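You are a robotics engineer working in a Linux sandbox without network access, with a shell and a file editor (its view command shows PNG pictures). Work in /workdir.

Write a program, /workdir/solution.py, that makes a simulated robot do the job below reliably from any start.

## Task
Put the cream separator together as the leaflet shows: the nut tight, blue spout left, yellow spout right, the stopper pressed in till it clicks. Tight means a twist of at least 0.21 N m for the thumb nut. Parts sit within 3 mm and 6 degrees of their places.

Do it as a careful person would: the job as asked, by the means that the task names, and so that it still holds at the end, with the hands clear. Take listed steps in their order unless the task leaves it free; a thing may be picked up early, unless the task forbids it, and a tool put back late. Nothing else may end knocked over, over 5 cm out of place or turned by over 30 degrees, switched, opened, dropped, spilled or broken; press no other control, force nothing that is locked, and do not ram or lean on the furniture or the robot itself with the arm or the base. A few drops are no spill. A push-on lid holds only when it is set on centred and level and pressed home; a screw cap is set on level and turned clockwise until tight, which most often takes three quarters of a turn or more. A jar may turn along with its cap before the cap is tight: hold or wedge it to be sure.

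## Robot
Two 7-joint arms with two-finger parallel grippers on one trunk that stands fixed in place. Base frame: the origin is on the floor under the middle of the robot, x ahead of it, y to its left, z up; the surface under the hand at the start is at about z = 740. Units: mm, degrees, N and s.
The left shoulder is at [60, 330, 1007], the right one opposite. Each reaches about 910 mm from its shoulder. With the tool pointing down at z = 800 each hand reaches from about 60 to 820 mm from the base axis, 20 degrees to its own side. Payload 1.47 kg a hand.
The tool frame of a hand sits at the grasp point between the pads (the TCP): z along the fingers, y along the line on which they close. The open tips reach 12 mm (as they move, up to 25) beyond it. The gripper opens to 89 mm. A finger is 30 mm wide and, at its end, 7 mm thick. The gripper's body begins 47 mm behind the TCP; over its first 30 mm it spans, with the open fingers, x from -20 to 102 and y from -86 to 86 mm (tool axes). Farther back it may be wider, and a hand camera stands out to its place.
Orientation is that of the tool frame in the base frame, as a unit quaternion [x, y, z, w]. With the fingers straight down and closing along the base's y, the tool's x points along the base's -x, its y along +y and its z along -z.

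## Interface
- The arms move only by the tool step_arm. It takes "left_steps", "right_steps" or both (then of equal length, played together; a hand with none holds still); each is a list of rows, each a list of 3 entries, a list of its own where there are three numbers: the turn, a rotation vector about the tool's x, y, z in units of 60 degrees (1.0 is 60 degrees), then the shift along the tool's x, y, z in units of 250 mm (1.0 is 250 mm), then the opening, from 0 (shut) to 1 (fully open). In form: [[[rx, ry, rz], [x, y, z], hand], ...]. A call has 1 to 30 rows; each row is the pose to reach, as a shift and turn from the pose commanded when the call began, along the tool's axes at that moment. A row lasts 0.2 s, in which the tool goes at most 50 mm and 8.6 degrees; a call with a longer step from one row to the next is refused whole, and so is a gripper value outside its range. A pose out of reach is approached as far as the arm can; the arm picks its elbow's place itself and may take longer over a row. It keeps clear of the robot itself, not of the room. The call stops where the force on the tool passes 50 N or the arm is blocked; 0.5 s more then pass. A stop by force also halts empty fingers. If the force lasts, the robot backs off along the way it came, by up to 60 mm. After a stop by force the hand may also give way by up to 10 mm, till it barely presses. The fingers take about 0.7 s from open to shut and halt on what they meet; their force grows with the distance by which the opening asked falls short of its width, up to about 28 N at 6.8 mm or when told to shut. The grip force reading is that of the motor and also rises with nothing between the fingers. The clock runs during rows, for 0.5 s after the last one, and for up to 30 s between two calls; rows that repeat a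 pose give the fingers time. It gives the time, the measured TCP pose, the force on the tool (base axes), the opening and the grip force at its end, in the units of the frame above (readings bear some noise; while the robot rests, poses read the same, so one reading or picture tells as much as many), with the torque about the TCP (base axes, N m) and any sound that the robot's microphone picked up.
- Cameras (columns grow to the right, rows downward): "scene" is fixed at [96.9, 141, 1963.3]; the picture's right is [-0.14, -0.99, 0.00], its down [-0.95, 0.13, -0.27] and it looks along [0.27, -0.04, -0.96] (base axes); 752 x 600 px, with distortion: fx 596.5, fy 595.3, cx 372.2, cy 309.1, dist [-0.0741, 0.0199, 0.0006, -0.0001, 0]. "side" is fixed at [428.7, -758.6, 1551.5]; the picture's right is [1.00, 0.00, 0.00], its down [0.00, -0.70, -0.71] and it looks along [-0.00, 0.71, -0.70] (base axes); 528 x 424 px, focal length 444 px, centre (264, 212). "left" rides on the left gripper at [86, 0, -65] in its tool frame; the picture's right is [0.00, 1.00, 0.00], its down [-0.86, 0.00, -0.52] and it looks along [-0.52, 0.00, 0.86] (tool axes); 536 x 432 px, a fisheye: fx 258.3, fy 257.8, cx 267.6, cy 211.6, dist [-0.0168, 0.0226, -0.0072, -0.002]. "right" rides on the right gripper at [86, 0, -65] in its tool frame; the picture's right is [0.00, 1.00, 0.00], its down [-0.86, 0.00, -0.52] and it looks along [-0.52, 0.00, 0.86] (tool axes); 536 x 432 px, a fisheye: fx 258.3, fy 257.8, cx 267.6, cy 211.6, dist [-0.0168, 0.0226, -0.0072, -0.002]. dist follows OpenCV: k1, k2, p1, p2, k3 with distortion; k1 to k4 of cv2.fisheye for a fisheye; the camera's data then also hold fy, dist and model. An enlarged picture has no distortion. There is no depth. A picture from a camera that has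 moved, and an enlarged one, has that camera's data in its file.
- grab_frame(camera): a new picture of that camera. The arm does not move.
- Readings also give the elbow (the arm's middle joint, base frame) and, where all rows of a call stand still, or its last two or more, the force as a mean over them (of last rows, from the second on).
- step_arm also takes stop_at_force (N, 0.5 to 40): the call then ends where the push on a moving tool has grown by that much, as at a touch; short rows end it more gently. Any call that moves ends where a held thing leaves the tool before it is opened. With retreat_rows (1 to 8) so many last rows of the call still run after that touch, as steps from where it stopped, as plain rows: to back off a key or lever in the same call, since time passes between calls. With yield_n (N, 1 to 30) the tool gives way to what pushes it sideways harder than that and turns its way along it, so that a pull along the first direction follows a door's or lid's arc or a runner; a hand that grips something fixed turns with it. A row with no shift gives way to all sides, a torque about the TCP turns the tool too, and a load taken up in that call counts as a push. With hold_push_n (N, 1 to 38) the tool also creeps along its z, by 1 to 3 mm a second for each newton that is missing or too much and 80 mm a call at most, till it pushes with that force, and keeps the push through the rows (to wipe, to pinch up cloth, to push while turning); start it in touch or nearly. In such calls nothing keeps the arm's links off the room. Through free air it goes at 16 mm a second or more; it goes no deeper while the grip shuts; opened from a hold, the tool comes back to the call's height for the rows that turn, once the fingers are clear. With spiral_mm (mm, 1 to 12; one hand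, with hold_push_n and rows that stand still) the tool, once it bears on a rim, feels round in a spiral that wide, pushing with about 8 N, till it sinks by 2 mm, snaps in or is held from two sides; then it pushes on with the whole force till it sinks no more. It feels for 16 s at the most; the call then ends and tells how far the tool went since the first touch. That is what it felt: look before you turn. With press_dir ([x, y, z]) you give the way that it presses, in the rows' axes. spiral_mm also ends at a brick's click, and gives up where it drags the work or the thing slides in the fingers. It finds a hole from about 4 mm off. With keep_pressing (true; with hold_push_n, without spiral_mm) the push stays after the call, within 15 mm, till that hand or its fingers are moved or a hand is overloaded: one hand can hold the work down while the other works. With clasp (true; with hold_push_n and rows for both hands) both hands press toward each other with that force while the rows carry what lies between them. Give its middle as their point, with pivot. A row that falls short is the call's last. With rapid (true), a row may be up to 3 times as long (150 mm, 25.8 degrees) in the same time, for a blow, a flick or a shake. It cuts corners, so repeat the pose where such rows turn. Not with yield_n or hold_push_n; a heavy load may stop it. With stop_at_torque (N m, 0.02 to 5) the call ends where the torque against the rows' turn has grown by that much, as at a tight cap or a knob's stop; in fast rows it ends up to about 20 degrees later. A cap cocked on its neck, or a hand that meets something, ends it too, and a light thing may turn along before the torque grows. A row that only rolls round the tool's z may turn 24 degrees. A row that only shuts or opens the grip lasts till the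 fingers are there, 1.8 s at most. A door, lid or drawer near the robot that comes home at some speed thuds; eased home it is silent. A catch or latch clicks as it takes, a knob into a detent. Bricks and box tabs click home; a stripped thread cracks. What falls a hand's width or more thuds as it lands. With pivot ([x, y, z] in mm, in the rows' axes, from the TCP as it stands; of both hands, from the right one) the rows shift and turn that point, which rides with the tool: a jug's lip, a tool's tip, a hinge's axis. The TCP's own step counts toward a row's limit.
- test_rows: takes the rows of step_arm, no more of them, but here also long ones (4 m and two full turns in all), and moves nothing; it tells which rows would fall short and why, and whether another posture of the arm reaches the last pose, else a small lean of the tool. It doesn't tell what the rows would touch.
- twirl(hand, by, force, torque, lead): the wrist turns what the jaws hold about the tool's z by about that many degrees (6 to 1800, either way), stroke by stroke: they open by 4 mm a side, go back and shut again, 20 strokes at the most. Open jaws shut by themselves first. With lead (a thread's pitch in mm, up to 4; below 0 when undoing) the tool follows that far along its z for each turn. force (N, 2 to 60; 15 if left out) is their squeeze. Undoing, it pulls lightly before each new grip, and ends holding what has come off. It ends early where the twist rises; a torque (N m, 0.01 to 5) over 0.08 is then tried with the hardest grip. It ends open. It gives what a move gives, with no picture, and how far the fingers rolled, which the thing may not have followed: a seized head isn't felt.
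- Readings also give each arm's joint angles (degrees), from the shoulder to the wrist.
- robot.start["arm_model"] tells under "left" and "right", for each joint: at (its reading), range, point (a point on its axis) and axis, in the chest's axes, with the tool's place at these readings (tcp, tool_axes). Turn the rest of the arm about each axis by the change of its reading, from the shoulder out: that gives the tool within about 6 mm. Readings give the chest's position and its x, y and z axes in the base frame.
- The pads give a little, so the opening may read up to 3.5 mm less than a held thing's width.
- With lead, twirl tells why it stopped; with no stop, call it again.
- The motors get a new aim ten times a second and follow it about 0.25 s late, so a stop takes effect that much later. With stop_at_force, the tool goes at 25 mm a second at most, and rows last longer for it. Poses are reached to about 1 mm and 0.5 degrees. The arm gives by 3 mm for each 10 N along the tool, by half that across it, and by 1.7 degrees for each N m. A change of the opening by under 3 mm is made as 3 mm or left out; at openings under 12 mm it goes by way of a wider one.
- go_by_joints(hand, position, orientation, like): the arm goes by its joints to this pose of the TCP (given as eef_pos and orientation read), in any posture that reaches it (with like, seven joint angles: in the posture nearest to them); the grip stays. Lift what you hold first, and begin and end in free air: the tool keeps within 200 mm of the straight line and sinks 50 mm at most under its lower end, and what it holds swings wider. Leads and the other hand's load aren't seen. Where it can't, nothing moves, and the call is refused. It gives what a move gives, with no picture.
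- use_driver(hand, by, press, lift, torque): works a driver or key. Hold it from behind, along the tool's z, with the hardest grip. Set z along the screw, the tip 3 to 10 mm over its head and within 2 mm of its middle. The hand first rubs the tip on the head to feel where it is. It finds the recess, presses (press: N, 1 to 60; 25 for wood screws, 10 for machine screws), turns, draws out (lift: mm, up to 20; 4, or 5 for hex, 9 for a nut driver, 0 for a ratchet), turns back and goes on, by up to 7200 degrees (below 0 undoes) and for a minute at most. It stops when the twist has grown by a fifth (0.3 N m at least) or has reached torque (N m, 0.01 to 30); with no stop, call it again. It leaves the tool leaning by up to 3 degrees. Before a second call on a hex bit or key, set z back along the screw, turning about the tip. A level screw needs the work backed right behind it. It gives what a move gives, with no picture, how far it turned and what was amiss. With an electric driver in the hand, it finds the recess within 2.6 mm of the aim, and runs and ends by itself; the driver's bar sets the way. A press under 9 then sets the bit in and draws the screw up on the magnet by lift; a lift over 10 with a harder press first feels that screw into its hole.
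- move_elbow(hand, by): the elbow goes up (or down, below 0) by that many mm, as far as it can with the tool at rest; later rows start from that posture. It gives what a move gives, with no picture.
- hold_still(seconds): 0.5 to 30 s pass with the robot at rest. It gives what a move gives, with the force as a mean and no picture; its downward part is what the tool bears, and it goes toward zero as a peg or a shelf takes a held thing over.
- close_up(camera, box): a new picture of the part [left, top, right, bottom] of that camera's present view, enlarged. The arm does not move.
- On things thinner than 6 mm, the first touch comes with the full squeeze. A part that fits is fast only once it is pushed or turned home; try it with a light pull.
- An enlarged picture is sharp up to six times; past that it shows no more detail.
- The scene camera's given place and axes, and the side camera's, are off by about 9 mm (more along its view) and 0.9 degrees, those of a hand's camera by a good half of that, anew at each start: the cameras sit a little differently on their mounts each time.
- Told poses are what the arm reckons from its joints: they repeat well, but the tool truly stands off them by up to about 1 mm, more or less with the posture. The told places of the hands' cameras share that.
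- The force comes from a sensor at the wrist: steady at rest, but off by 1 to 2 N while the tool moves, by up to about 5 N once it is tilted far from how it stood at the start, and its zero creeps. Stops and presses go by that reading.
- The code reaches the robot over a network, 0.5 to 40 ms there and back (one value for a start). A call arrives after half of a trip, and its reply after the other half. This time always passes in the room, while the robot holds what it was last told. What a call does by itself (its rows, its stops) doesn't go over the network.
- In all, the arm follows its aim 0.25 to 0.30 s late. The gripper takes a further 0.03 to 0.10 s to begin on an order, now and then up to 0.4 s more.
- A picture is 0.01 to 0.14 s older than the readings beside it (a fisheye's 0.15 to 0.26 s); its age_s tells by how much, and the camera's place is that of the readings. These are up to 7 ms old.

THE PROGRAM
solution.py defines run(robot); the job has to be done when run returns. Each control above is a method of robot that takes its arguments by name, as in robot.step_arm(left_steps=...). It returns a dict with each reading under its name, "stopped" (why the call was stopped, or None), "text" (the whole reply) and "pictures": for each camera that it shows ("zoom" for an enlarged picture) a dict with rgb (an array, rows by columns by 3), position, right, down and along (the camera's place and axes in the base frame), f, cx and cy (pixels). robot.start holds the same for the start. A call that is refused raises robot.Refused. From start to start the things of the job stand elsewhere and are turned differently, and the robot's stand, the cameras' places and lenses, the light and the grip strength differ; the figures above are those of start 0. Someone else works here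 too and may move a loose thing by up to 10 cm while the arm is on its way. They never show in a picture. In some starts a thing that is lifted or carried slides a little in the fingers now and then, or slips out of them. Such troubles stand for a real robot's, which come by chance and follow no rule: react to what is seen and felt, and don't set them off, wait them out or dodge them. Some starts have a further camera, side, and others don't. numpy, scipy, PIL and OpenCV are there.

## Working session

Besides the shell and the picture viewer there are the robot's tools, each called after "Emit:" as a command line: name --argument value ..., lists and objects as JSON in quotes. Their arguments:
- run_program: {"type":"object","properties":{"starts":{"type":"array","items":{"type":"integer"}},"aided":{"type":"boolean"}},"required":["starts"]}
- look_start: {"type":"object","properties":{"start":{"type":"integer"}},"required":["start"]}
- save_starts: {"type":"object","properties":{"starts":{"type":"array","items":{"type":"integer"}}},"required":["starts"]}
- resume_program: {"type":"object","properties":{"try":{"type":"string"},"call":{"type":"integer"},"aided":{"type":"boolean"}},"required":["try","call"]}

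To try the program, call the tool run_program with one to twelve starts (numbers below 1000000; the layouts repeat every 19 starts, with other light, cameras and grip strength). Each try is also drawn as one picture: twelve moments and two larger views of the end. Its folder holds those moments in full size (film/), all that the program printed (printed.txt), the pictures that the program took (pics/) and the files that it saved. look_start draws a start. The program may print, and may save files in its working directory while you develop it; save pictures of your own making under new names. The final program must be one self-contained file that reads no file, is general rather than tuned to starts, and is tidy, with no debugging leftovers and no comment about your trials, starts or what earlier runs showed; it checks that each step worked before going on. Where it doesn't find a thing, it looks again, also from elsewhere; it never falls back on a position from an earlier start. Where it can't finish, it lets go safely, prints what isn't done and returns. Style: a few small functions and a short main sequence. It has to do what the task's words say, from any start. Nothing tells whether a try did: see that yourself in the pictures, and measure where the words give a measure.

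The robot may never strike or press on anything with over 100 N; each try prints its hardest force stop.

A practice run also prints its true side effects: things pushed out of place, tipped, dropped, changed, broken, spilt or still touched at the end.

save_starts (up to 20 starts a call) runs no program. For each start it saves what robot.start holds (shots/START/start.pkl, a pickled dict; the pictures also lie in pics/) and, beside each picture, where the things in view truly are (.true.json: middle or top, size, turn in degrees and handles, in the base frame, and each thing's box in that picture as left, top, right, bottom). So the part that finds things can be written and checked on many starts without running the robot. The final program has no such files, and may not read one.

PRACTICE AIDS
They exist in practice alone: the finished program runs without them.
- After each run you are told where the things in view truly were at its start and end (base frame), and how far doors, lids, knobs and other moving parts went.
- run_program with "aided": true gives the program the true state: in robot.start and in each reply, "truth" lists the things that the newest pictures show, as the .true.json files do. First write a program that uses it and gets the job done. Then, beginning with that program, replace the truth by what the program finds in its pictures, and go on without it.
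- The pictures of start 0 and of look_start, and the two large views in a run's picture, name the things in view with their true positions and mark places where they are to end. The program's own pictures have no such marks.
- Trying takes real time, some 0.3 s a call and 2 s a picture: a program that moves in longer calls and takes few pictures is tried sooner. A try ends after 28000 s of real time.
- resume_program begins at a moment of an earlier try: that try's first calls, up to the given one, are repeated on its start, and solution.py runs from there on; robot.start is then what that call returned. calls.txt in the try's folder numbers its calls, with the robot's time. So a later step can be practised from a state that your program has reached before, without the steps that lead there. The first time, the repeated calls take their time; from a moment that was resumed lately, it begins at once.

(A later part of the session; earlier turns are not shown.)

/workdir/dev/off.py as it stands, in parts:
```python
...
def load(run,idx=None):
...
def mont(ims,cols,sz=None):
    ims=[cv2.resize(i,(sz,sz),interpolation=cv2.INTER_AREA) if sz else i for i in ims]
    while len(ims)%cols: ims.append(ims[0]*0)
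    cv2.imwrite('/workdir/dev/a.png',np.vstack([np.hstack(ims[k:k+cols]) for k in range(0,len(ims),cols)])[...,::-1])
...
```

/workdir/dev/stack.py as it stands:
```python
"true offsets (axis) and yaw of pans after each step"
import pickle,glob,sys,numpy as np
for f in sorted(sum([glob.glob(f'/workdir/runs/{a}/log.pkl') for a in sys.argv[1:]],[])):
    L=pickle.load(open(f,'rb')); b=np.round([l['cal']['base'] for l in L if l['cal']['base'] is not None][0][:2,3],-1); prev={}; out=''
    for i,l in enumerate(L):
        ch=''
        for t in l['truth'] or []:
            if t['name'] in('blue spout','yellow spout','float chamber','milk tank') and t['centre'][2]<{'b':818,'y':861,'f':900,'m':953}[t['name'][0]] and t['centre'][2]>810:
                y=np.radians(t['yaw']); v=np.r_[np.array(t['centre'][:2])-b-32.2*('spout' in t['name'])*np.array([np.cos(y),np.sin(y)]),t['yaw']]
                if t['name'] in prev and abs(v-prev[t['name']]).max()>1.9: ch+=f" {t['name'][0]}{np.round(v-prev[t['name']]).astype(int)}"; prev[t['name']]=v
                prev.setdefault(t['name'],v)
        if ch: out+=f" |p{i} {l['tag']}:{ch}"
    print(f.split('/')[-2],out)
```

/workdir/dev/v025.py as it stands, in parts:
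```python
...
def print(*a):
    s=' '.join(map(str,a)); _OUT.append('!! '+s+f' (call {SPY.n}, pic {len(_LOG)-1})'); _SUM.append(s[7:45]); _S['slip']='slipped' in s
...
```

```bash
cd /workdir && cat src/80_job.py src/hook.py src/mk.sh
```

```text
# ----------------------------------------------------------------- the job

@dataclass
class Part:
    name: str
    shape: Shape
    seat: float  # the height of its underside over the table, once it is in place
    yaw: float = 0.0
    short: float = 0.0  # how far over its seat the hand leaves it

    def place(self, base):
        return base @ shift(z=self.seat) @ turn(z=self.yaw)


TANK_STOPPER = Part("tank stopper", STOPPER, 187)


def pick(bench, thing, arm, hand, width):
    """Takes a last look at a thing from just above, and grips it."""
    arm.opening = width + PLAY
    above = shift(z=45) @ thing.pose if thing.lying else thing.pose @ shift(z=45)
    arm.travel(raised(above @ hand, TABLE + 100), bench.clear)
    seen = refind(thing, [arm.portrait(thing.shape, thing.pose)], 8)
    dbg('hover', seen, thing.pose)  # DEV
    if seen.evidence < SURE - 2:
        raise Trouble("it is no longer where it was")
    thing.pose = seen.pose
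    if arm.feel(thing.pose @ hand, 4) > 2.5:
        raise Trouble("the fingers met something on their way down")
    arm.seize(thing, width)
    outline = cKDTree(thing.skin[:, :2])
    if apart(thing.pose, bench.base) > 80 and any(
            outline.query(built.skin[:, :2])[0].min() < 8 for built in bench.built):
        outward = np.sign(thing.middle[1] - bench.base[1, 3])  # from under a spout's tube
        arm.move(shift(0, 35 * outward, 22) @ arm.pose, 15)
        dbg('drawn out')  # DEV


def look_in_hand(arm):
    """Finds out how the hand holds its load, which may have slid or sagged."""
    shape, pose, tips = arm.load.shape, arm.load.pose, arm.pose @ shift(z=18)
    sag, looks = 9 if GRIPS[shape].wall else 3, HELD_STOPPER if shape is STOPPER else shape
    seen = Thing(shape, *refit(looks, [arm.portrait(shape, pose)], pose, (3, 3, 0.7, 0, 0, 0),
                               (9, 3, 8, sag, 18, 0), tips))
    dbg('held', seen, pose, tips, w=arm.width)  # DEV
    if seen.evidence < SURE - 3:
        raise Trouble("it is not seen in the fingers")
    arm.grasp = np.linalg.inv(seen.pose) @ arm.pose


def lower(bench, arm, part, place):
    """Brings the held part level over its place and lets it down until it bears."""
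    above = raised(place, bench.top + HEADROOM)
    arm.travel(above @ arm.grasp, (above @ arm.grasp)[2, 3])
    for _ in range(3):
        for _ in range(3):
            look_in_hand(arm)
            steady = np.abs(between(arm.pose, above @ arm.grasp)).max() < 3
            arm.move(shift(z=(8 - HEADROOM) * steady) @ above @ arm.grasp, 15)
            if steady:
                break
        goal = raised(shift(z=part.short - 1) @ place @ arm.grasp, TABLE + BASE.height - 44)
        arm.heard_snap = arm.partner.heard_snap = False
        left = arm.feel(goal, 5)
        dbg('lower', arm.pose[:3, 3] - goal[:3, 3])  # DEV
        if part.shape is NUT or (left > 3.5 and part.shape is not RING):
            arm.push(8, 3, spiral_mm=3)
            left = arm.feel(goal, 7)
            dbg('spiral', arm.pose[:3, 3] - goal[:3, 3])  # DEV
        if left < 3.5 + 2 * (part.shape is RING):
            return
        arm.move(above @ arm.grasp, 15)
    raise Trouble("it does not go down onto its seat")


def let_go(bench, arm):
    arm.jaws(min(89, max(13, arm.width + 9)))
    arm.rise(bench.clear)


def hand_over(bench, giver, seat):
    """Passes the stopper to the other hand, which takes its knob from behind."""
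    taker, stopper = giver.partner, giver.load
    roomier = bench.nearest(shift(y=-bench.base[1, 3] - 20))
    spot = shift(*bench.open_spots(roomier, stopper)[0])
    azimuth, above = heading(seat[:3, 3] - taker.shoulder), raised(seat, bench.top + HEADROOM)
    tilt = min((0, 15), key=lambda t: taker.strain(above @ GRIPS[STOPPER].hand(azimuth, t)) + t / 3)
    offered = spot @ shift(z=260) @ turn(z=90 * giver.sign) @ turn(y=-45) @ shift(z=-34)
    giver.grasp = turn(z=180 - heading(giver.grasp[:3, 2])) @ giver.grasp
    side = 180 * (giver.grasp[2, 0] > 0)  # keeps the two cameras apart
    giver.travel(offered @ giver.grasp, bench.clear + 50)
    look_in_hand(giver)
    giver.move(offered @ giver.grasp)
    knob = shift(*(taker.base - giver.base)[:3, 3]) @ offered @ GRIPS[STOPPER].hand(side, tilt)
    taker.opening = 50
    taker.travel(knob @ shift(z=-45), bench.clear + 50)
    try:
        if taker.feel(knob, 5) > 4:
            raise Trouble("the other hand met something on its way to the knob")
        taker.seize(stopper, GRIPS[STOPPER].width)
        taker.grasp = turn(z=azimuth - side) @ taker.grasp
        taker.taken_at = spot @ taker.grasp
        giver.jaws(35)
    finally:
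        free = giver if taker.load else taker
        free.opening = 35
        free.move(free.pose @ shift(z=-70), 15)
        free.rise(bench.clear + 50)
    return bench.use(taker)


def inspect(bench, part, thing):
    """Whether a thing on the separator sits in its place; looks from more sides where in doubt."""
    arm, shape, pictures = bench.use(bench.active), part.shape, []
    place, limits = part.place(arm.base), np.array((2.5, 2.5, 3, 4.5)) * (4 if shape is RING else 1)
    height, arm.opening = max(bench.clear, place[2, 3] + shape.height + 65), 89
    for twist in (0, 80, -80):
        arm.travel(arm.lifted(arm.above(place[:3, 3], twist), height), height)
        pictures.append(arm.portrait(shape, place))
        thing.pose, thing.score = refit(shape, pictures, place, (3, 3, 0.5, 0, 0, 0),
                                        (8, 8, 10, 14, 14, 0))
        tube_seen = find_tube(thing, pictures)
        dbg('inspect', thing, place)  # DEV
        _, _, high, _, _, turned = between(place, thing.pose)
        thing.score *= high > -6  # what lies so much lower is the cone beneath
        misses = apart(thing.pose, place), high, lean(thing.pose), abs(turned)
        if thing.evidence > SURE - 2 and tube_seen and all(misses < limits):
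            return True
    return False


def carry(bench, part, thing):
    """Takes a thing from where it is to its seat."""
    if thing.lying:
        pick(bench, thing, *choose_lying_grip(bench, thing, SHAFT))
        arm, spin = hand_over(bench, bench.active, part.place(bench.base)), np.eye(4)
    else:
        arm, hand, spin = choose_grip(bench, thing, part.place(bench.base))
        dbg('plan', arm, thing.pose @ hand, part.place(bench.base) @ spin @ hand)  # DEV
        pick(bench, thing, arm, hand, GRIPS[part.shape].width)
    place = part.place(arm.base) @ spin
    if part.shape is STOPPER:  # aims between the tank's hole and the true middle
        place[:2, 3] = (place + bench.built[-1].pose)[:2, 3] / 2
    lower(bench, arm, part, place)
    let_go(bench, arm)


def turn_back(bench, thing):
    """Sets a small part that has tipped over down on open table, a quarter turn further up."""
    arm, take, put = choose_turn(bench, thing)
    dbg('turn', arm.side, *[x for p in (take, put) for x in (p[:3, 3], round(arm.twist(p)), round(lean(p)))])  # DEV
    pick(bench, thing, arm, np.linalg.inv(thing.pose) @ take, 2 * thing.shape.radius)
    arm.taken_at = raised(thing.shape.resting(put @ np.linalg.inv(arm.grasp)) @ arm.grasp, put[2, 3])
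    set_down(bench, arm)


def nudge_back(bench, thing):
    """Pushes the rim of a pan that lies on its side until it settles on its underside."""
    arm, yaw = bench.use(bench.nearest(thing.pose)), heading(thing.pose[:3, 2])
    rim = (shift(*moved(thing.pose, (0, 0, thing.shape.height))) @ turn(z=yaw)
           @ shift(z=thing.shape.radius + 12))
    hand = min((downward(90), downward(-90)), key=lambda hand: arm.strain(rim @ hand))
    arm.opening = 0
    arm.travel(rim @ shift(20) @ hand, bench.clear)
    arm.feel(rim @ shift(-55) @ hand, 8)
    dbg('nudge', arm.side, between(rim @ hand, arm.pose))  # DEV
    arm.rise(bench.clear)


def stand_up(bench, part):
    """Finds a part, and gets it onto its underside if it has tipped over."""
    for _ in range(4):
        thing = bench.locate(part)
        if not thing.lying:
            return thing
        (nudge_back if GRIPS[part.shape].wall else turn_back)(bench, thing)
    raise Trouble("it does not stand up")


def put_on(bench, part):
    """Puts a part in its place, from the table or from where it sits askew."""
    thing = next((thing for thing in bench.loose
                  if thing.name == part.name and apart(thing.pose, bench.base) < 30), None)
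    if not (thing and inspect(bench, part, thing)):
        if not (thing and thing.evidence > SURE):
            bench.loose = [other for other in bench.loose if other is not thing]
            thing = (free_stopper if part.shape is STOPPER else stand_up)(bench, part)
        carry(bench, part, thing)
        if not inspect(bench, part, thing):
            raise Trouble("it does not sit in its place")
    bench.loose.remove(thing)
    bench.built.append(thing)


def tighten(bench, part):
    """Screws down the nut that stands on the spindle's thread."""
    arm, nut = bench.use(bench.nearest(bench.base)), bench.built[-1]
    hand = arm.above(np.r_[arm.base[:2, 3], (nut.pose @ GRIPS[NUT].hand(0, 0))[2, 3]])
    arm.opening = GRIPS[NUT].width + PLAY
    arm.travel(shift(z=20) @ hand, bench.clear)
    arm.feel(hand, 4)
    for _ in range(7):
        stopped = arm.read(arm.robot.twirl(hand=arm.side, by=1800, force=15, torque=0.3, lead=1.5))
        dbg('twirl', arm.pose[:3, 3] - arm.base[:3, 3], stopped)  # DEV
        if stopped:
            break
    let_go(bench, arm)
    if not (inspect(bench, part, nut) and "torque asked" in str(stopped)):
        raise Trouble("it is not tight on the hood")


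def free_stopper(bench, part):
    """Finds the stopper; lays it on open table if its shaft is hard to get at with this part on."""
    stopper = bench.locate(TANK_STOPPER)
    obstacles = bench.obstacles(stopper, Thing(part.shape, part.place(bench.base), 0))
    dbg('cost', min(cost for cost, *_ in lying_grips(bench, stopper, obstacles, SHAFT)))  # DEV
    if not stopper.lying or any(cost < 25 for cost, *_ in lying_grips(bench, stopper, obstacles, SHAFT)):
        return stopper
    pick(bench, stopper, *choose_lying_grip(bench, stopper, SHAFT + KNOB))
    arm = bench.active
    x, y, _ = bench.open_spots(arm, stopper)[0]
    arm.taken_at = (shift(x, y, arm.pose[2, 3] + TABLE - stopper.skin[:, 2].min())
                    @ turn(z=-heading(arm.pose[:3, 0])) @ shift(*-arm.pose[:3, 3]) @ arm.pose)
    set_down(bench, arm)
    return bench.locate(TANK_STOPPER)


def press_home(bench, part):
    """Presses the stopper's knob with the shut fingers until it clicks."""
    arm, stopper = bench.use(bench.nearest(bench.base)), bench.built[-1]
    hand = arm.above(np.r_[stopper.pose[:2, 3], TABLE + part.seat + STOPPER.height + finger_length(0)])
    arm.opening = 0
    arm.travel(shift(z=12) @ hand, bench.clear)
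    arm.feel(shift(z=-4) @ hand, 5)
    for force in (15, 26, 38):
        if not any(arm.heard_snap for arm in bench.arms):
            arm.push(force, 10)
            dbg('press', force, arm.pose[:3, 3] - hand[:3, 3], arm.heard_snap)  # DEV
    if not any(arm.heard_snap for arm in bench.arms):
        arm.feel(shift(z=-13) @ hand, 40)
        dbg('press more', arm.pose[:3, 3] - hand[:3, 3], arm.heard_snap)  # DEV
    arm.rise(bench.clear)
    if not any(arm.heard_snap for arm in bench.arms):
        raise Trouble("it does not click")
    if not inspect(bench, part, stopper):
        raise Trouble("it does not sit in its place")


def set_down(bench, arm):
    """Puts the hand's load, if any, back on the table, and lifts the hand clear."""
    if arm.load:
        height = max(bench.clear, (raised(arm.load.pose, bench.top + HEADROOM) @ arm.grasp)[2, 3])
        bench.use(arm).travel(shift(z=25) @ arm.taken_at, height)
        arm.feel(arm.taken_at, 4)
    let_go(bench, arm)


def persist(bench, action, part):
    """Carries out an action, beginning anew where it goes wrong; tells whether it got done."""
    dbg('step', part, bench, action.__name__)  # DEV
    for _ in range(8):
        try:
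            action(bench, part)
            return True
        except (Trouble, bench.arms[0].robot.Refused) as trouble:
            print(f"{action.__name__} ({part.name}): {trouble}")
        for arm in sorted(bench.arms, key=lambda arm: bool(arm.load)):
            with suppress(Trouble, arm.robot.Refused):
                set_down(bench, arm)
            if arm.fell_short and not arm.load and arm.pose[2, 3] > bench.top + 50:
                with suppress(arm.robot.Refused):
                    arm.unwind()
    return False


JOB = [(Bench.survey, Part("base", BASE, 0)),
       (put_on, Part("bowl foot", FOOT, 54, short=8)),
       (put_on, Part("rubber ring", RING, 64, short=13)),
       *[(put_on, Part("steel cone", CONE, seat)) for seat in (75.5, 84.5, 93.5)],
       (put_on, Part("brass cone", CONE, 102.3)),
       (put_on, Part("bowl hood", HOOD, 72.5)),
       (put_on, Part("thumb nut", NUT, 137.5)),
       (tighten, Part("thumb nut", NUT, 128.5)),
       (put_on, Part("blue spout", BLUE, 50.3, yaw=90)),
       (put_on, Part("yellow spout", YELLOW, 95, yaw=-90)),
       (put_on, Part("float chamber", CHAMBER, 137)),
       (put_on, Part("milk float", FLOAT, 149)),
       (free_stopper, Part("milk tank", TANK, 173.3)),
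       (put_on, Part("milk tank", TANK, 173.3)),
       (put_on, TANK_STOPPER),
       (press_home, Part("tank stopper", STOPPER, 186.5))]


def run(robot):
    bench, left = Bench(robot), list(JOB)
    while left and persist(bench, *left[0]):
        left.pop(0)
    for arm in bench.arms:
        with suppress(Trouble, robot.Refused):
            bench.park(arm)
    print("Not done: " + ", ".join(f"{action.__name__} ({part.name})" for action, part in left)
          if left else "The separator is put together.")

# ---- dev hook
import pickle as _pk, time as _time, sys as _sys, traceback as _tb, builtins as _b
_LOG=[]; _OUT=[]; _SUM=[]; _S={}
def _f(a,n=1): return '['+' '.join(f'{x:.{n}f}' for x in np.ravel(a))+']'
def print(*a):
    s=' '.join(map(str,a)); _OUT.append('!! '+s+f' (call {SPY.n}, pic {len(_LOG)-1})'); _SUM.append(s[7:45]); _S['slip']='slipped' in s
def _true(th):
    n=NAMES[th.shape].split()[-1] if th.shape is CONE else NAMES[th.shape]
    c=moved(th.pose,(32.2*(th.shape in(BLUE,YELLOW)),0,th.shape.height/2))
    T=[t for t in SPY.truth or [] if n in t['name']]
    if not T: return ''
    t=min(T,key=lambda t:np.linalg.norm(t['centre']-c)); return f" err{_f(c-t['centre'])} lean{lean(th.pose):.0f}/{t['tilt']}"
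def dbg(tag,*a,**k):
    if tag=='step': _S['b']=a[1]; _S['part']=a[0].name; s=f'== {a[2]} {a[0].name} call {SPY.n} t {SPY.last["time_s"]:.0f} cpu {_time.process_time():.0f}'
    elif tag=='survey':
        b=a[0]; _S['b']=b; s='survey '+' '.join(_f(x.base[:2,3])+f'{heading(x.base[:3,0]):.1f}' for x in b.arms)+f' leaf{_f(b.leaflet[:2,3],0)} '+' '.join(f'{t.name[:2]}{t.name[-3:]}{t.evidence:.0f}' for t in b.loose)
    elif tag=='plan': s=f' plan {a[0].side} '+' '.join(f'tw{a[0].twist(p):.0f} tilt{np.degrees(np.arcsin(p[2,0])):.0f} {_f(p[:3,3],0)}' for p in a[1:])
    elif a and isinstance(a[0],Thing):
        piv=a[2] if len(a)>2 else shift(*a[1][:3,3]); d=between(piv,a[0].pose@np.linalg.inv(a[1])@piv)
        s=f' {tag} p{len(_LOG)-1} ev{a[0].evidence:.0f} d{_f(d)}'+_true(a[0])
        _LOG[-1].setdefault('fits',[]).append((NAMES[a[0].shape],a[0].pose,a[1])); _LOG[-1]['tag']=tag+' '+NAMES[a[0].shape]
    else: s=f' {tag} '+' '.join(_f(x) if isinstance(x,np.ndarray) else str(x)[:60] for x in a)
    _OUT.append(s+''.join(f' {x}{y}' for x,y in k.items()))
class _Spy:
    def __init__(s,r): s._r=r; s.start=r.start; s.Refused=r.Refused; s.last=r.start; s.n=0; s.truth=None; s.elbow=0; s.low=2000
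    def __getattr__(s,k):
        f=getattr(s._r,k)
        def g(**kw):
            s.n+=1
            r=f(**kw)
            if 'left_eef_pos' in r: s.last=r; s.elbow=max(s.elbow*(s.n>12),r['left_elbow'][1]); s.low=min(s.low,r['left_elbow'][2],r['right_elbow'][2])
            if k=='step_arm' and 'short' in r['text']: _OUT.append(f'  call {s.n} short: '+r['text'][:200].replace('\n',' '))
            if k=='test_rows' and 'short' in r['text']: _OUT.append('  test: '+r['text'][:150])
            if r.get('heard') or (r['stopped'] and 'as was asked' not in r['stopped'] and k!='twirl'): _OUT.append(f'  call {s.n}: {r.get("heard")} {str(r["stopped"])[:110]}')
            if k=='close_up':
                p=dict(r['pictures']['zoom']); p['rgb']=cv2.imencode('.png',p['rgb'][...,::-1])[1]
                arm=_sys._getframe(1).f_locals['self']; s.truth=r.get('truth')
                if _S.pop('slip',0): _OUT.append('  lies '+' '.join(f"{t['centre']} t{t['tilt']}" for t in s.truth or [] if t['name']==_S['part']))
                _LOG.append(dict(tag=_sys._getframe(2).f_code.co_name,call=s.n,side=kw['camera'],pic=p,truth=r.get('truth'),cal=dict(mount_error=arm.mount_error,wood=arm.wood,base=arm.base),mount=arm.mount,rd={a:b for a,b in s.last.items() if a.startswith(kw['camera'])}))
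            return r
        return g
_run=run
def run(robot):
    global SPY
    SPY=_Spy(robot); t=_time.time()
    try: _run(SPY)
    except Exception: _OUT.append(_tb.format_exc()); _SUM.append('CRASH '+_tb.format_exc()[-300:])
    finally:
        _pk.dump(_LOG,open('log.pkl','wb')); open('dbg.txt','w').write('\n'.join(_OUT)+'\n')
        b=_S.get('b'); _b.print(' | '.join(_SUM),'| base',b and b.base is not None and _f(b.base[:2,3],0),'elbow',round(SPY.elbow),round(SPY.low),'real',round(_time.time()-t))
#!/bin/bash
cd /workdir
if [ "$1" = final ]; then cat src/[0-9]*.py | grep -v '# DEV$' > solution.py; else cat src/[0-9]*.py $1 src/hook.py > solution.py; fi
python -c "import solution" && rm -rf __pycache__ && wc -l solution.py
```

Emit:
run_program --starts '[73,74,76,82]' --aided true

```text
start 73: the program ran to its end; ended at 940 s after 594 calls; force stops 0; side effects: none; picture: runs/031_start73/film.png
truly, at the start (base frame, mm): bowl foot middle [278.0, 387.0, 755.0], turned 127.0 degrees; rubber ring middle [296.0, 221.0, 744.0], turned -92.0 degrees; steel cone middle [628.0, 159.0, 749.0], turned -104.0 degrees; steel cone middle [588.0, 430.0, 749.0], turned 56.0 degrees; steel cone middle [383.0, 339.0, 749.0], turned 15.0 degrees; brass cone middle [477.0, 297.0, 749.0], turned 52.0 degrees; bowl hood middle [412.0, 186.0, 768.0], turned -25.0 degrees; blue spout middle [343.0, -179.0, 765.0], turned -177.0 degrees; yellow spout middle [592.0, -143.0, 764.0], turned 75.0 degrees; float chamber middle [316.0, -376.0, 761.0], turned -55.0 degrees; milk float middle [339.0, 505.0, 751.0], turned 126.0 degrees; milk tank middle [510.0, -399.0, 777.0], turned 137.0 degrees; thumb nut middle [539.0, 156.0, 747.0], turned -172.0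 degrees; tank stopper middle [642.0, 295.0, 750.0], turned -43.0 degrees; tap block middle [570.0, 310.0, 751.0], turned -90.0 degrees
truly, at the end (base frame, mm): bowl foot middle [430.0, 50.0, 809.0], turned 81.0 degrees; rubber ring middle [430.0, 49.0, 808.0], turned 5.0 degrees; steel cone middle [430.0, 50.0, 833.0], turned -80.0 degrees; steel cone middle [430.0, 50.0, 842.0], turned 12.0 degrees; steel cone middle [430.0, 50.0, 824.0], turned -10.0 degrees; brass cone middle [430.0, 50.0, 851.0], turned 11.0 degrees; bowl hood middle [431.0, 50.0, 840.0], turned -51.0 degrees; blue spout middle [431.0, 82.0, 816.0], turned 89.0 degrees; yellow spout middle [431.0, 18.0, 859.0], turned -90.0 degrees; float chamber middle [431.0, 50.0, 898.0], turned -69.0 degrees; milk float middle [430.0, 50.0, 900.0], turned 66.0 degrees; milk tank middle [431.0, 50.0, 951.0], turned -162.0 degrees; thumb nut middle [430.0, 50.0, 876.0], turned 118.0 degrees; tank stopper middle [431.0, 50.0, 968.0], turned -119.0 degrees; tap block middle [570.0, 310.0, 751.0], turned -90.0 degrees
arator is put together. | base [431 49] elbow 425 1169 real 1150

start 74: the program ran to its end; ended at 1067 s after 690 calls; force stops 0; side effects: none; picture: runs/031_start74/film.png
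truly, at the start (base frame, mm): bowl foot middle [374.0, 244.0, 755.0], turned -162.0 degrees; rubber ring middle [374.0, 131.0, 744.0], turned -128.0 degrees; steel cone middle [470.0, -159.0, 749.0], turned -123.0 degrees; steel cone middle [467.0, 221.0, 749.0], turned 21.0 degrees; steel cone middle [626.0, 334.0, 749.0], turned -170.0 degrees; brass cone middle [410.0, 361.0, 749.0], turned 14.0 degrees; bowl hood middle [498.0, 472.0, 768.0], turned 34.0 degrees; blue spout middle [353.0, -211.0, 765.0], turned -87.0 degrees; yellow spout middle [617.0, -158.0, 764.0], turned 50.0 degrees; float chamber middle [420.0, -447.0, 761.0], turned 106.0 degrees; milk float middle [470.0, 134.0, 751.0], turned -60.0 degrees; milk tank middle [671.0, -407.0, 777.0], turned 152.0 degrees; thumb nut middle [643.0, 59.0, 747.0], turned 138.0 degrees; tank stopper middle [720.0, 180.0, 750.0], turned 159.0 degrees; tap block middle [620.0, 260.0, 751.0], turned -90.0 degrees
truly, at the end (base frame, mm): bowl foot middle [481.0, 0.0, 809.0], turned -177.0 degrees; rubber ring middle [480.0, 0.0, 808.0], turned -31.0 degrees; steel cone middle [480.0, -1.0, 824.0], turned -111.0 degrees; steel cone middle [481.0, 0.0, 833.0], turned -12.0 degrees; steel cone middle [481.0, 0.0, 842.0], turned 67.0 degrees; brass cone middle [481.0, 0.0, 851.0], turned -34.0 degrees; bowl hood middle [481.0, -1.0, 841.0], turned -29.0 degrees; blue spout middle [480.0, 32.0, 816.0], turned 87.0 degrees; yellow spout middle [480.0, -33.0, 859.0], turned -92.0 degrees; float chamber middle [482.0, 0.0, 898.0], turned 162.0 degrees; milk float middle [482.0, 1.0, 900.0], turned 180.0 degrees; milk tank middle [482.0, 0.0, 951.0], turned -165.0 degrees; thumb nut middle [480.0, 0.0, 876.0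], turned -96.0 degrees; tank stopper middle [482.0, 0.0, 968.0], turned -94.0 degrees
(milk float): it does not sit in its p | arator is put together. | base [481 -1] elbow 460 1134 real 1270

start 76: the program ran to its end; ended at 1126 s after 712 calls; force stops 0; side effects: none; picture: runs/031_start76/film.png
truly, at the start (base frame, mm): bowl foot middle [315.0, 180.0, 755.0], turned -111.0 degrees; rubber ring middle [369.0, 333.0, 744.0], turned 68.0 degrees; steel cone middle [432.0, 590.0, 749.0], turned -4.0 degrees; steel cone middle [719.0, 162.0, 749.0], turned -12.0 degrees; steel cone middle [404.0, 441.0, 749.0], turned 84.0 degrees; brass cone middle [467.0, 362.0, 749.0], turned 35.0 degrees; bowl hood middle [256.0, 294.0, 768.0], turned 64.0 degrees; blue spout middle [334.0, -35.0, 765.0], turned 105.0 degrees; yellow spout middle [488.0, -131.0, 764.0], turned -90.0 degrees; float chamber middle [405.0, -345.0, 761.0], turned 105.0 degrees; milk float middle [272.0, 439.0, 751.0], turned 55.0 degrees; milk tank middle [651.0, -259.0, 777.0], turned 70.0 degrees; thumb nut middle [420.0, 211.0, 747.0], turned 137.0 degrees; tank stopper middle [684.0, 109.0, 750.0], turned -57.0 degrees; tap block middle [570.0, 360.0, 751.0], turned -90.0 degrees
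truly, at the end (base frame, mm): bowl foot middle [430.0, 100.0, 809.0], turned -82.0 degrees; rubber ring middle [431.0, 99.0, 808.0], turned -48.0 degrees; steel cone middle [430.0, 100.0, 833.0], turned -76.0 degrees; steel cone middle [430.0, 100.0, 842.0], turned 34.0 degrees; steel cone middle [430.0, 100.0, 824.0], turned 47.0 degrees; brass cone middle [430.0, 100.0, 851.0], turned 4.0 degrees; bowl hood middle [430.0, 100.0, 840.0], turned 48.0 degrees; blue spout middle [430.0, 132.0, 816.0], turned 90.0 degrees; yellow spout middle [429.0, 69.0, 859.0], turned -91.0 degrees; float chamber middle [430.0, 100.0, 898.0], turned 151.0 degrees; milk float middle [430.0, 100.0, 900.0], turned 25.0 degrees; milk tank middle [431.0, 100.0, 951.0], turned 115.0 degrees; thumb nut middle [430.0, 100.0, 876.0], turned 177.0 degrees; tank stopper middle [431.0, 100.0, 968.0], turned -7.0 degrees; tap block middle [586.0, 360.0, 751.0], turned -99.0 degrees
(steel cone): it slipped out of the fi | (steel cone): it slipped out of the fi | (thumb nut): it slipped out of the fin | (thumb nut): it slipped out of the fin | opper (milk tank): it slipped out of t | arator is put together. | base [430 100] elbow 517 1129 real 1308

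start 82: the program ran to its end; ended at 987 s after 626 calls; force stops 0; side effects: none; picture: runs/031_start82/film.png
truly, at the start (base frame, mm): bowl foot middle [525.0, 201.0, 755.0], turned -36.0 degrees; rubber ring middle [256.0, 435.0, 744.0], turned -52.0 degrees; steel cone middle [603.0, 79.0, 749.0], turned 43.0 degrees; steel cone middle [274.0, 44.0, 749.0], turned 75.0 degrees; steel cone middle [336.0, 284.0, 749.0], turned -167.0 degrees; brass cone middle [632.0, 362.0, 749.0], turned 108.0 degrees; bowl hood middle [489.0, 448.0, 768.0], turned -162.0 degrees; blue spout middle [324.0, -148.0, 765.0], turned -84.0 degrees; yellow spout middle [524.0, -116.0, 764.0], turned -67.0 degrees; float chamber middle [303.0, -364.0, 761.0], turned -166.0 degrees; milk float middle [337.0, 441.0, 751.0], turned 7.0 degrees; milk tank middle [534.0, -416.0, 777.0], turned 82.0 degrees; thumb nut middle [445.0, 214.0, 747.0], turned -76.0 degrees; tank stopper middle [634.0, 139.0, 750.0], turned -120.0 degrees; tap block middle [624.0, 210.0, 751.0], turned -91.0 degrees
truly, at the end (base frame, mm): bowl foot middle [430.0, 50.0, 809.0], turned -65.0 degrees; rubber ring middle [430.0, 49.0, 808.0], turned 175.0 degrees; steel cone middle [430.0, 50.0, 842.0], turned 9.0 degrees; steel cone middle [430.0, 50.0, 824.0], turned 57.0 degrees; steel cone middle [430.0, 49.0, 833.0], turned 176.0 degrees; brass cone middle [430.0, 50.0, 851.0], turned 54.0 degrees; bowl hood middle [431.0, 50.0, 840.0], turned 135.0 degrees; blue spout middle [430.0, 82.0, 816.0], turned 90.0 degrees; yellow spout middle [431.0, 18.0, 859.0], turned -91.0 degrees; float chamber middle [430.0, 51.0, 898.0], turned -154.0 degrees; milk float middle [429.0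, 50.0, 900.0], turned -53.0 degrees; milk tank middle [429.0, 51.0, 951.0], turned 142.0 degrees; thumb nut middle [430.0, 50.0, 876.0], turned 23.0 degrees; tank stopper middle [429.0, 51.0, 968.0], turned 38.0 degrees
(bowl foot): it is no longer where it  | (brass cone): it slipped out of the fi | arator is put together. | base [430 50] elbow 504 1204 real 1201
```

```bash
cd /workdir && python dev/sm.py '031*' | cut -c1-130 | uniq -w 30; python dev/stack.py '031*' | grep '|'; grep -n -A22 'put_on milk float' runs/031_start74/dbg.txt | cut -c1-150; grep -n -A25 'free_stopper' runs/031_start76/dbg.txt | cut -c1-150 | head -40
```

```text
# 73 L 16
== steel cone call 214
 confirm p44 ev26 d[0.3 0.2 0 0 0 0] err[2.2 -0.6 -0.2] lean0/0
== thumb nut call 307
 confirm p62 ev29 d[0.3 -0.2 0.7 0 -0.6 0] err[2.1 -1.3 1.2] lean1/0
# 74 L 17
== brass cone call 245
 confirm p50 ev23 d[0.3 0.3 0 0 0 0] err[2.2 -0.7 -0.2] lean0/0
 hover p51 ev25 d[-0.1 -0.1 0 0 0 0] err[2.1 -0.9 -0.2] lean0/0
== milk float call 451
 confirm p90 ev11 d[0.3 -0.2 0 0 0 0] err[1.7 -2.1 -0.1] lean0/0
 confirm p96 ev12 d[0.3 0.7 0 0 0 0] err[1.8 -2.1 -0.1] lean0/0
 drawn out 
 inspect p99 ev17 d[0.3 -3.0 0.2 0.0 0.0 -0.0] err[0.8 -0.4 0.1] lean0/0
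 inspect p100 ev16 d[0.2 -3.0 0.3 0 0 0] err[0.7 -0.4 0.2] lean0/0
 inspect p101 ev15 d[0.3 -3.3 -0.1 -0.2 -0.3 0] err[0.7 -0.7 -0.2] lean0/0
!! put_on (milk float): it does not sit in its place (call 517, pic 101)
 inspect p102 ev17 d[0.4 -3.0 0.5 0.0 0.0 -0.0] err[0.8 -0.4 0.4] lean0/0
 inspect p103 ev17 d[0.1 -3.0 0.4 0 0 0] err[0.6 -0.4 0.3] lean0/0
 inspect p104 ev15 d[0.2 -3.0 0.3 0 0 0] err[0.6 -0.4 0.2] lean0/0
== free_stopper milk tank call 549
 confirm p111 ev24 d[-0.4 0.3 0 0 0 -0.7] err[2.1 -1.4 0] lean88/88
 cost 91.84142262321635
== tank stopper call 618
 confirm p124 ev5 d[-13.1 -4.0 4.3 7.5 -0.1 0.3] err[14.1 -7.2 46.1] lean8/88
# 76 L 0
== steel cone call 187
  call 207: None stopped in row 6 (left hand): the held thing left the tool; the commanded pose is now the measured one
!! put_on (steel cone): it slipped out of the fingers (call 207, pic 39)
  lies [438.0, 583.0, 749.0] t0 [719.0, 162.0, 749.0] t0 [430.0, 100.0, 824.0] t2
  call 230: None stopped in row 6 (left hand): the held thing left the tool; the commanded pose is now the measured one
!! put_on (steel cone): it slipped out of the fingers (call 230, pic 43)
  lies [438.0, 583.0, 749.0] t0 [719.0, 162.0, 749.0] t0 [430.0, 100.0, 824.0] t2
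== thumb nut call 353
  call 374: None stopped in row 4 (right hand): the held thing left the tool; the commanded pose is now the measured one
!! put_on (thumb nut): it slipped out of the fingers (call 374, pic 71)
  lies [424.0, 214.0, 747.0] t0
  call 399: None stopped in row 5 (right hand): the held thing left the tool; the commanded pose is now the measured one
!! put_on (thumb nut): it slipped out of the fingers (call 399, pic 75)
  lies [424.0, 216.0, 747.0] t0
== free_stopper milk tank call 582
 cost 100.35127302929503
  call 603: thud stopped in row 10 (left hand): the held thing left the tool; the commanded pose is now the measured one
!! free_stopper (milk tank): it slipped out of the fingers (call 603, pic 113)
  lies [651.0, -259.0, 777.0] t0
# 82 L 6
== bowl foot call 86
 hover p20 ev2 d[-6.2 0 0 0 0 0] err[-4.9 -70.2 0] lean0/0
!! put_on (bowl foot): it is no longer where it was (call 106, pic 20)
== brass cone call 270
  call 291: None stopped in row 10 (left hand): the held thing left the tool; the commanded pose is now the measured one
!! put_on (brass cone): it slipped out of the fingers (call 291, pic 55)
  lies [430.0, 50.0, 852.0] t2
== tank stopper call 548
 confirm p108 ev11 d[4.4 -1.9 -9.9 -21.5 -18.5 -0.8] err[-11.6 15.8 32.0] lean28/88
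031_start74  |p98 held milk float: b[-2  1 -3] y[-1  2 -2] f[-2  2 -3] |p99 inspect milk float: y[ 0 -2  0] f[ 1 -4  0] |p121 inspect milk tank: f[ 1  2 -1]
98:== put_on milk float call 451 t 745 cpu 130
99- confirm p90 ev11 d[0.3 -0.2 0.0 0.0 0.0 0.0] err[1.7 -2.1 -0.1] lean0/0
100- confirm p93 ev11 d[0.4 -0.1 0.0 0.0 0.0 0.0] err[1.8 -1.9 -0.1] lean0/0
101- elbow left -91 [7.0 -38.0 24.0 145.0 1.0 62.0 59.0] [17.0 -36.0 16.0 145.0 -6.0 62.0 65.0]
102- confirm p96 ev12 d[0.3 0.7 0.0 0.0 0.0 0.0] err[1.8 -2.1 -0.1] lean0/0
103- plan right tw78 tilt-22 [471 133 782] tw-20 tilt-22 [482 -1 931]
104- hover p97 ev16 d[-0.9 1.6 0.0 0.0 0.0 0.0] err[0.8 -0.5 -0.1] lean0/0
105- drawn out 
106- held p98 ev17 d[1.5 -0.2 -0.6 -0.0 0.0 -0.0] err[1.2 0.2 0.3] lean0/1 w13.7
107- lower [0.6 -0.0 1.6]
108- inspect p99 ev17 d[0.3 -3.0 0.2 0.0 0.0 -0.0] err[0.8 -0.4 0.1] lean0/0
109- inspect p100 ev16 d[0.2 -3.0 0.3 0.0 0.0 -0.0] err[0.7 -0.4 0.2] lean0/0
110- inspect p101 ev15 d[0.3 -3.3 -0.1 -0.2 -0.3 0.0] err[0.7 -0.7 -0.2] lean0/0
111-!! put_on (milk float): it does not sit in its place (call 517, pic 101)
112- inspect p102 ev17 d[0.4 -3.0 0.5 0.0 0.0 -0.0] err[0.8 -0.4 0.4] lean0/0
113- inspect p103 ev17 d[0.1 -3.0 0.4 0.0 0.0 -0.0] err[0.6 -0.4 0.3] lean0/0
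114- inspect p104 ev15 d[0.2 -3.0 0.3 0.0 0.0 -0.0] err[0.6 -0.4 0.2] lean0/0
115- plan right tw7 tilt0 [481 -3 928] tw7 tilt0 [481 -1 928]
116- hover p105 ev17 d[0.0 -0.2 0.0 0.0 0.0 -0.0] err[0.7 -0.6 0.2] lean0/0
117- held p106 ev14 d[-0.9 0.3 1.3 0.0 3.3 -0.0] err[-0.2 -0.4 -0.8] lean3/0 w13.7
118- held p107 ev14 d[-0.1 0.0 0.0 -0.0 -0.0 0.0] err[0.1 -0.2 -0.9] lean0/3 w13.7
119- lower [0.2 0.2 0.7]
120- inspect p108 ev15 d[0.4 0.3 -0.5 0.0 0.0 -0.0] err[-0.1 -1.1 -0.6] lean0/0
130:== free_stopper milk tank call 582 t 948 cpu 156
131- confirm p112 ev25 d[0.3 -0.4 -0.0 0.0 -0.0 -0.3] err[0.7 0.4 0.0] lean88/88
132- cost 100.35127302929503
133- plan left tw39 tilt0 [693 112 768]
134- hover p113 ev27 d[-0.9 0.8 -0.0 -0.0 0.0 0.5] err[-0.1 0.8 0.0] lean88/88
135-  call 603: thud stopped in row 10 (left hand): the held thing left the tool; the commanded pose is now the measured one
136:!! free_stopper (milk tank): it slipped out of the fingers (call 603, pic 113)
137-  lies [651.0, -259.0, 777.0] t0
138- confirm p116 ev25 d[0.1 -0.1 0.0 -0.0 0.0 0.1] err[-0.4 0.6 0.0] lean88/88
139- cost 0.0324646581828383
140-== put_on milk tank call 617 t 987 cpu 165
141- confirm p119 ev60 d[0.2 0.1 0.0 0.0 0.0 0.0] err[-1.5 -0.0 0.5] lean0/0
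142- plan right tw-0 tilt0 [650 -328 823] tw3 tilt0 [479 51 996]
143- hover p120 ev49 d[0.1 -0.4 0.0 0.0 0.0 0.0] err[-1.4 -0.4 0.5] lean0/0
144- held p121 ev45 d[-0.3 0.1 0.5 -0.0 -0.0 0.0] err[-0.7 -0.8 -0.8] lean0/1 w5.2
145- lower [0.5 0.0 0.4]
146- inspect p122 ev64 d[0.8 -0.4 -0.5 0.0 0.0 -0.0] err[-0.5 -0.8 -0.7] lean0/0
147-== put_on tank stopper call 648 t 1025 cpu 170
148- elbow right -90 [24.0 -50.0 -15.0 138.0 -11.0 91.0 14.0] [14.0 -48.0 -9.0 138.0 -7.0 90.0 8.0]
149- confirm p125 ev24 d[0.1 -0.5 0.0 -0.0 0.0 1.1] err[-0.5 0.2 0.0] lean88/88
150- cost 0.025091917427059744
151- plan left tw-3 tilt0 [483 383 768]
152- hover p126 ev25 d[-0.3 0.5 0.0 -0.0 0.0 -0.2] err[-0.8 0.5 0.0] lean88/88
153- held p127 ev19 d[0.1 -0.1 -0.2 0.0 -0.0 -0.0] err[0.4 0.7 -0.5] lean45/45 w6.8
154- held p128 ev24 d[-0.1 1.6 0.1 -0.0 0.0 -0.0] err[0.2 -1.0 0.2] lean0/0 w21.6
155- lower [0.4 0.5 1.1]
156- inspect p129 ev27 d[0.6 0.2 -0.5 0.0 0.0 -0.0] err[0.2 -0.2 -1.1] lean0/0
157-== press_home tank stopper call 697 t 1101 cpu 175
158- press 15 [1.7 -0.3 1.0] False
159-  call 705: snap None
160- press 26 [1.0 -0.4 0.1] True
161- inspect p130 ev29 d[1.1 0.6 -0.5 0.0 0.0 -0.0] err[-0.2 0.8 -0.6] lean0/0
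```

```bash
cd /workdir && sed -n 1,60p dev/off.py; sed -n 485,505p runs/031_start74/calls.txt | cut -c1-220; cat dev/stack.py
```

```text
import sys,glob,pickle,time,types
src=''.join(open(f).read() for f in sorted(glob.glob('/workdir/src/[0-9]*.py')))
open('/workdir/dev/core.py','w').write(src)
from core import *
np.set_printoptions(precision=2,suppress=True,linewidth=190)
class FArm:
    def __init__(s,side):
        s.side=side; s.mount=shift(86,0,-65); s.mount[:3,:3]=np.array([[0,1,0],[-.8554,0,-.518],[-.518,0,.8554]]).T; s.mount_error=np.eye(4)
def load(run,idx=None):
    L=pickle.load(open(glob.glob(f'/workdir/runs/{run}/log.pkl')[0],'rb')); A={s:FArm(s) for s in('left','right')}; P=[]
    for i,l in enumerate(L):
        if l['side'] not in A or (idx is not None and i not in idx): P.append(None); continue
        a=A[l['side']]; d=dict(l['pic']); a.mount=l.get('mount',a.mount); a.heard_snap=False; a.load=None; l.get('rd',{}).update(stopped=None)
        if 'rd' in l:
            d['rgb']=np.ascontiguousarray(cv2.imdecode(d['rgb'],1)[...,::-1]); Arm.read(a,l['rd'])
        else: a.pose=shift(*l['p']); a.pose[:3,:3]=l['R']; a.width=l['w']
        p=Picture(d,a); p.truth=l['truth']; p.tag=l['tag']; p.hand=a.pose; p.w=a.width; p.fits=l.get('fits',[]); P.append(p)
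    for l in L:
        for k,v in l.get('cal',{}).items(): setattr(A[l['side']],k,v)
    return A,P
def draw(p,items,k=1):
    im=cv2.resize(p.rgb,None,fx=k,fy=k,interpolation=cv2.INTER_CUBIC)
    for sh,T in items:
        e=sh.edges(moved(np.linalg.inv(T),p.pose[:3,3])) if isinstance(sh,Shape) else sh
        for u,v in (p.pixels(e[:,:3],T)[0]+.5)*k:
            if 0<=u<im.shape[1]-1 and 0<=v<im.shape[0]-1: im[int(v-.5):int(v+1.5),int(u-.5):int(u+1.5)]=(0,255,0)
    return im
def mont(ims,cols,sz=None):
    ims=[cv2.resize(i,(sz,sz),interpolation=cv2.INTER_AREA) if sz else i for i in ims]
    while len(ims)%cols: ims.append(ims[0]*0)
    cv2.imwrite('/workdir/dev/a.png',np.vstack([np.hstack(ims[k:k+cols]) for k in range(0,len(ims),cols)])[...,::-1])
SH={'bowl foot':FOOT,'rubber ring':RING,'steel cone':CONE,'brass cone':CONE,'bowl hood':HOOD,'thumb nut':NUT,'blue spout':BLUE,'yellow spout':YELLOW,'float chamber':CHAMBER,'milk float':FLOAT,'milk tank':TANK,'tank stopper':STOPPER,'tap block':BLOCK}
def tpose(t):
    return shift(*t['centre'][:2],t['foot_top_z'][0])@turn(z=t['yaw'])@shift(-32.2 if 'spout' in t['name'] else 0)
def refine(sh,obs,w=1.5):
    "per corner: best (r,h) and strength"
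    out=[]
    for r,h in sh.section:
        if r==0: continue
        D=np.array(list(product(np.arange(-w,w+.01,.1),repeat=2))); S=np.zeros(len(D)); n=0
        for p,T in obs:
            e=sh.edges(moved(np.linalg.inv(T),p.pose[:3,3])); e=e[(abs(np.hypot(e[:,0],e[:,1])-r)<1e-3)&(abs(e[:,2]-h)<1e-3)]
            if len(e)<4: continue
            M=np.tile(np.eye(4),(len(D),1,1)); M[:,0,0]=M[:,1,1]=1+D[:,0]/r; M[:,2,3]=D[:,1]
            S+=p.agreement(e,T@M,2).sum(1); n+=len(e)
        if n: k=S.argmax(); out.append(f'({r:g},{h:g}){S[len(D)//2]/n:.1f}>({r+D[k,0]:.1f},{h+D[k,1]:.1f}){S[k]/n:.1f}')
    return ' '.join(out)
def peaks(sh,obs,R,H,n=14):
    from scipy.ndimage import maximum_filter
    Rg,Hg=np.meshgrid(np.arange(*R,.2),np.arange(*H,.2)); M=np.tile(np.eye(4),(Rg.size,1,1)); M[:,0,0]=M[:,1,1]=Rg.ravel()/30; M[:,2,3]=Hg.ravel()
    e=circle(30,0,90); S=0
    for p,T in obs: S=S+np.concatenate([np.maximum(p.agreement(e,T@M[k:k+20000],2)-.6,0).mean(1) for k in range(0,len(M),20000)])/len(obs)
    S=S.reshape(Rg.shape); pk=sorted(map(tuple,np.argwhere(S==maximum_filter(S,9))),key=lambda k:-S[k])[:n]
    return ' '.join(f'({Rg[k]:.1f},{Hg[k]:.1f}):{S[k]:.2f}' for k in pk)
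485 785.2 s close_up
486 785.2 s test_rows
487 786.6 s step_arm
488 787.6 s hold_still
489 787.6 s close_up
490 791.1 s step_arm
491 791.1 s test_rows
492 795.9 s step_arm
493 796.6 s step_arm
494 798.4 s step_arm
495 799.4 s hold_still
496 799.4 s close_up
497 802.3 s step_arm
498 803.3 s step_arm
499 804.4 s step_arm
500 807.0 s step_arm
501 811.9 s step_arm
502 812.9 s hold_still
503 812.9 s close_up
504 814.0 s step_arm
505 816.2 s step_arm
"true offsets (axis) and yaw of pans after each step"
import pickle,glob,sys,numpy as np
for f in sorted(sum([glob.glob(f'/workdir/runs/{a}/log.pkl') for a in sys.argv[1:]],[])):
    L=pickle.load(open(f,'rb')); b=np.round([l['cal']['base'] for l in L if l['cal']['base'] is not None][0][:2,3],-1); prev={}; out=''
    for i,l in enumerate(L):
        ch=''
        for t in l['truth'] or []:
            if t['name'] in('blue spout','yellow spout','float chamber','milk tank') and t['centre'][2]<{'b':818,'y':861,'f':900,'m':953}[t['name'][0]] and t['centre'][2]>810:
                y=np.radians(t['yaw']); v=np.r_[np.array(t['centre'][:2])-b-32.2*('spout' in t['name'])*np.array([np.cos(y),np.sin(y)]),t['yaw']]
                if t['name'] in prev and abs(v-prev[t['name']]).max()>1.9: ch+=f" {t['name'][0]}{np.round(v-prev[t['name']]).astype(int)}"; prev[t['name']]=v
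                prev.setdefault(t['name'],v)
        if ch: out+=f" |p{i} {l['tag']}:{ch}"
    print(f.split('/')[-2],out)
```

```bash
cd /workdir/dev && cat > t.py <<'E'
from off import *
A,P=load('031_start74',[96,97,98])
mont([P[96].rgb,P[97].rgb],2,450)
print(P[97].hand)
E
python t.py
```

```text
[[ -0.66   0.71   0.26 469.7 ]
 [  0.66   0.71  -0.27 133.3 ]
 [ -0.37  -0.    -0.93 840.5 ]
 [  0.     0.     0.     1.  ]]
```

View /workdir/dev/a.png

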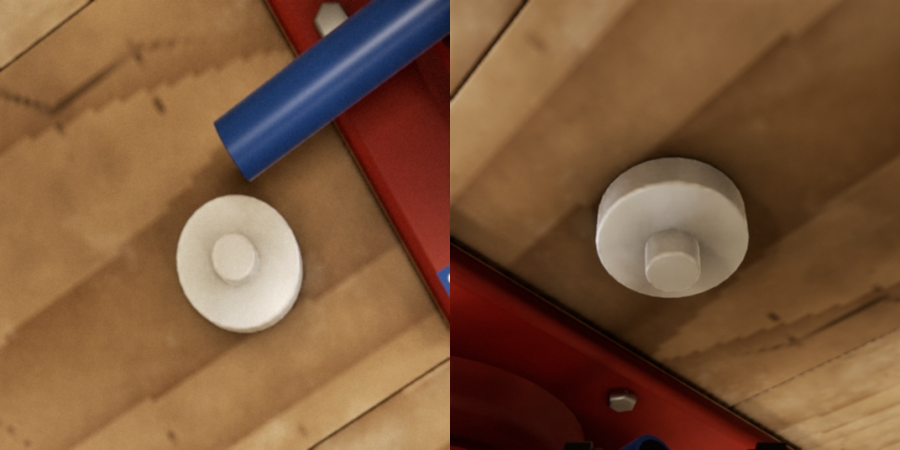

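```bash
cd /workdir && ls shots | tr '\n' ' '; cat dev/costs.py; python - <<'E'
import json,glob,numpy as np
for s in range(19):
    T={}
    for f in glob.glob(f'/workdir/shots/{s}/pics/*scene*.true.json')+glob.glob(f'/workdir/shots/{s}/pics/*side*.true.json'):
        d=json.load(open(f)); d=d if isinstance(d,list) else d.get('things',d)
        for t in d: T[t['name']]=t
    c=lambda n: np.array(T[n].get('centre',T[n].get('middle')))[:2] if n in T else np.array([np.nan]*2)
    b=c('tap block')-(140,260)
    print(s,b,'float',c('milk float')-b,'stopper',c('tank stopper')-b)
E
```

```text
0 1 10 11 12 13 14 15 16 17 18 2 3 4 5 6 7 8 9 "least planning cost of each part in each layout, from the truth"
from off import *
from multiprocessing import Pool
def one(k):
    run=[r for r in sorted(glob.glob('/workdir/runs/0[12]*/log.pkl')) if int(r.split('start')[1].split('/')[0])%19==k and r.split('/')[-2][:3] in('017','019','025','029')][-1]
    L=pickle.load(open(run,'rb')); T={(t['name'],tuple(np.round(np.array(t['centre'])/20))):t for l in L[:15] for t in l['truth'] if t['name'] in SH}
    b=object.__new__(Bench); b.base=[l['cal']['base'] for l in L if l['cal']['base'] is not None][0]; b.built=[]; b.arms=[]
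    for s in('left','right'):
        a=object.__new__(Arm); a.side=s; a.sign=1 if s=='left' else -1; a.shoulder=np.array([60,330.*a.sign,1007]); a.load=None; a.home=shift(300,a.sign*max(330,a.sign*b.base[1,3]+370),HIGH); b.arms.append(a)
    b.arms[1].partner,b.arms[0].partner=b.arms; b.leaflet=b.base@shift(300,300)
    b.loose=[Thing(SH[t['name']],tpose(t),1,t['name']) for t in T.values() if 'stopper' not in t['name']]
    b.first_reachable=lambda o,s:min(o,key=lambda x:x[0]); out=f'{k} by{b.base[1,3]:.0f}'
    for act,p in JOB[:-2]:
        if act is not put_on: continue
        t=next(t for t in b.loose if t.name==p.name); c,a,h,_=choose_grip(b,t,p.place(b.base))
        if c>12: out+=f' | {p.name[-5:]} {c:.0f}{a.side[0]} {t.middle[:2].round()}'
        b.loose.remove(t); t.pose=p.place(b.base); b.built.append(t)
    return out
print('\n'.join(Pool(2).map(one,range(19))))
0 [430. 100.] float [-158.  339.] stopper [254.   9.]
1 [nan nan] float [nan nan] stopper [nan nan]
2 [ 480. -100.] float [177. 148.] stopper [261.  85.]
3 [480. -50.] float [-69. 442.] stopper [123. 163.]
4 [480. -50.] float [179.  47.] stopper [188. 151.]
5 [480. -50.] float [ 66. 323.] stopper [137. 132.]
6 [484. -50.] float [-147.  491.] stopper [150. 189.]
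7 [480. -50.] float [ 23. 459.] stopper [193. 180.]
8 [412. -22.] float [ 80. 390.] stopper [216. 268.]
9 [nan nan] float [nan nan] stopper [nan nan]
10 [nan nan] float [nan nan] stopper [nan nan]
11 [ 487. -150.] float [248. 529.] stopper [140. 260.]
12 [nan nan] float [nan nan] stopper [nan nan]
13 [352. 157.] float [177. 108.] stopper [206. 257.]
14 [nan nan] float [nan nan] stopper [nan nan]
15 [ 430. -100.] float [ 66. 429.] stopper [154. 131.]
16 [430.  50.] float [-91. 455.] stopper [212. 245.]
17 [480.   0.] float [-10. 134.] stopper [240. 180.]
18 [nan nan] float [nan nan] stopper [nan nan]
```

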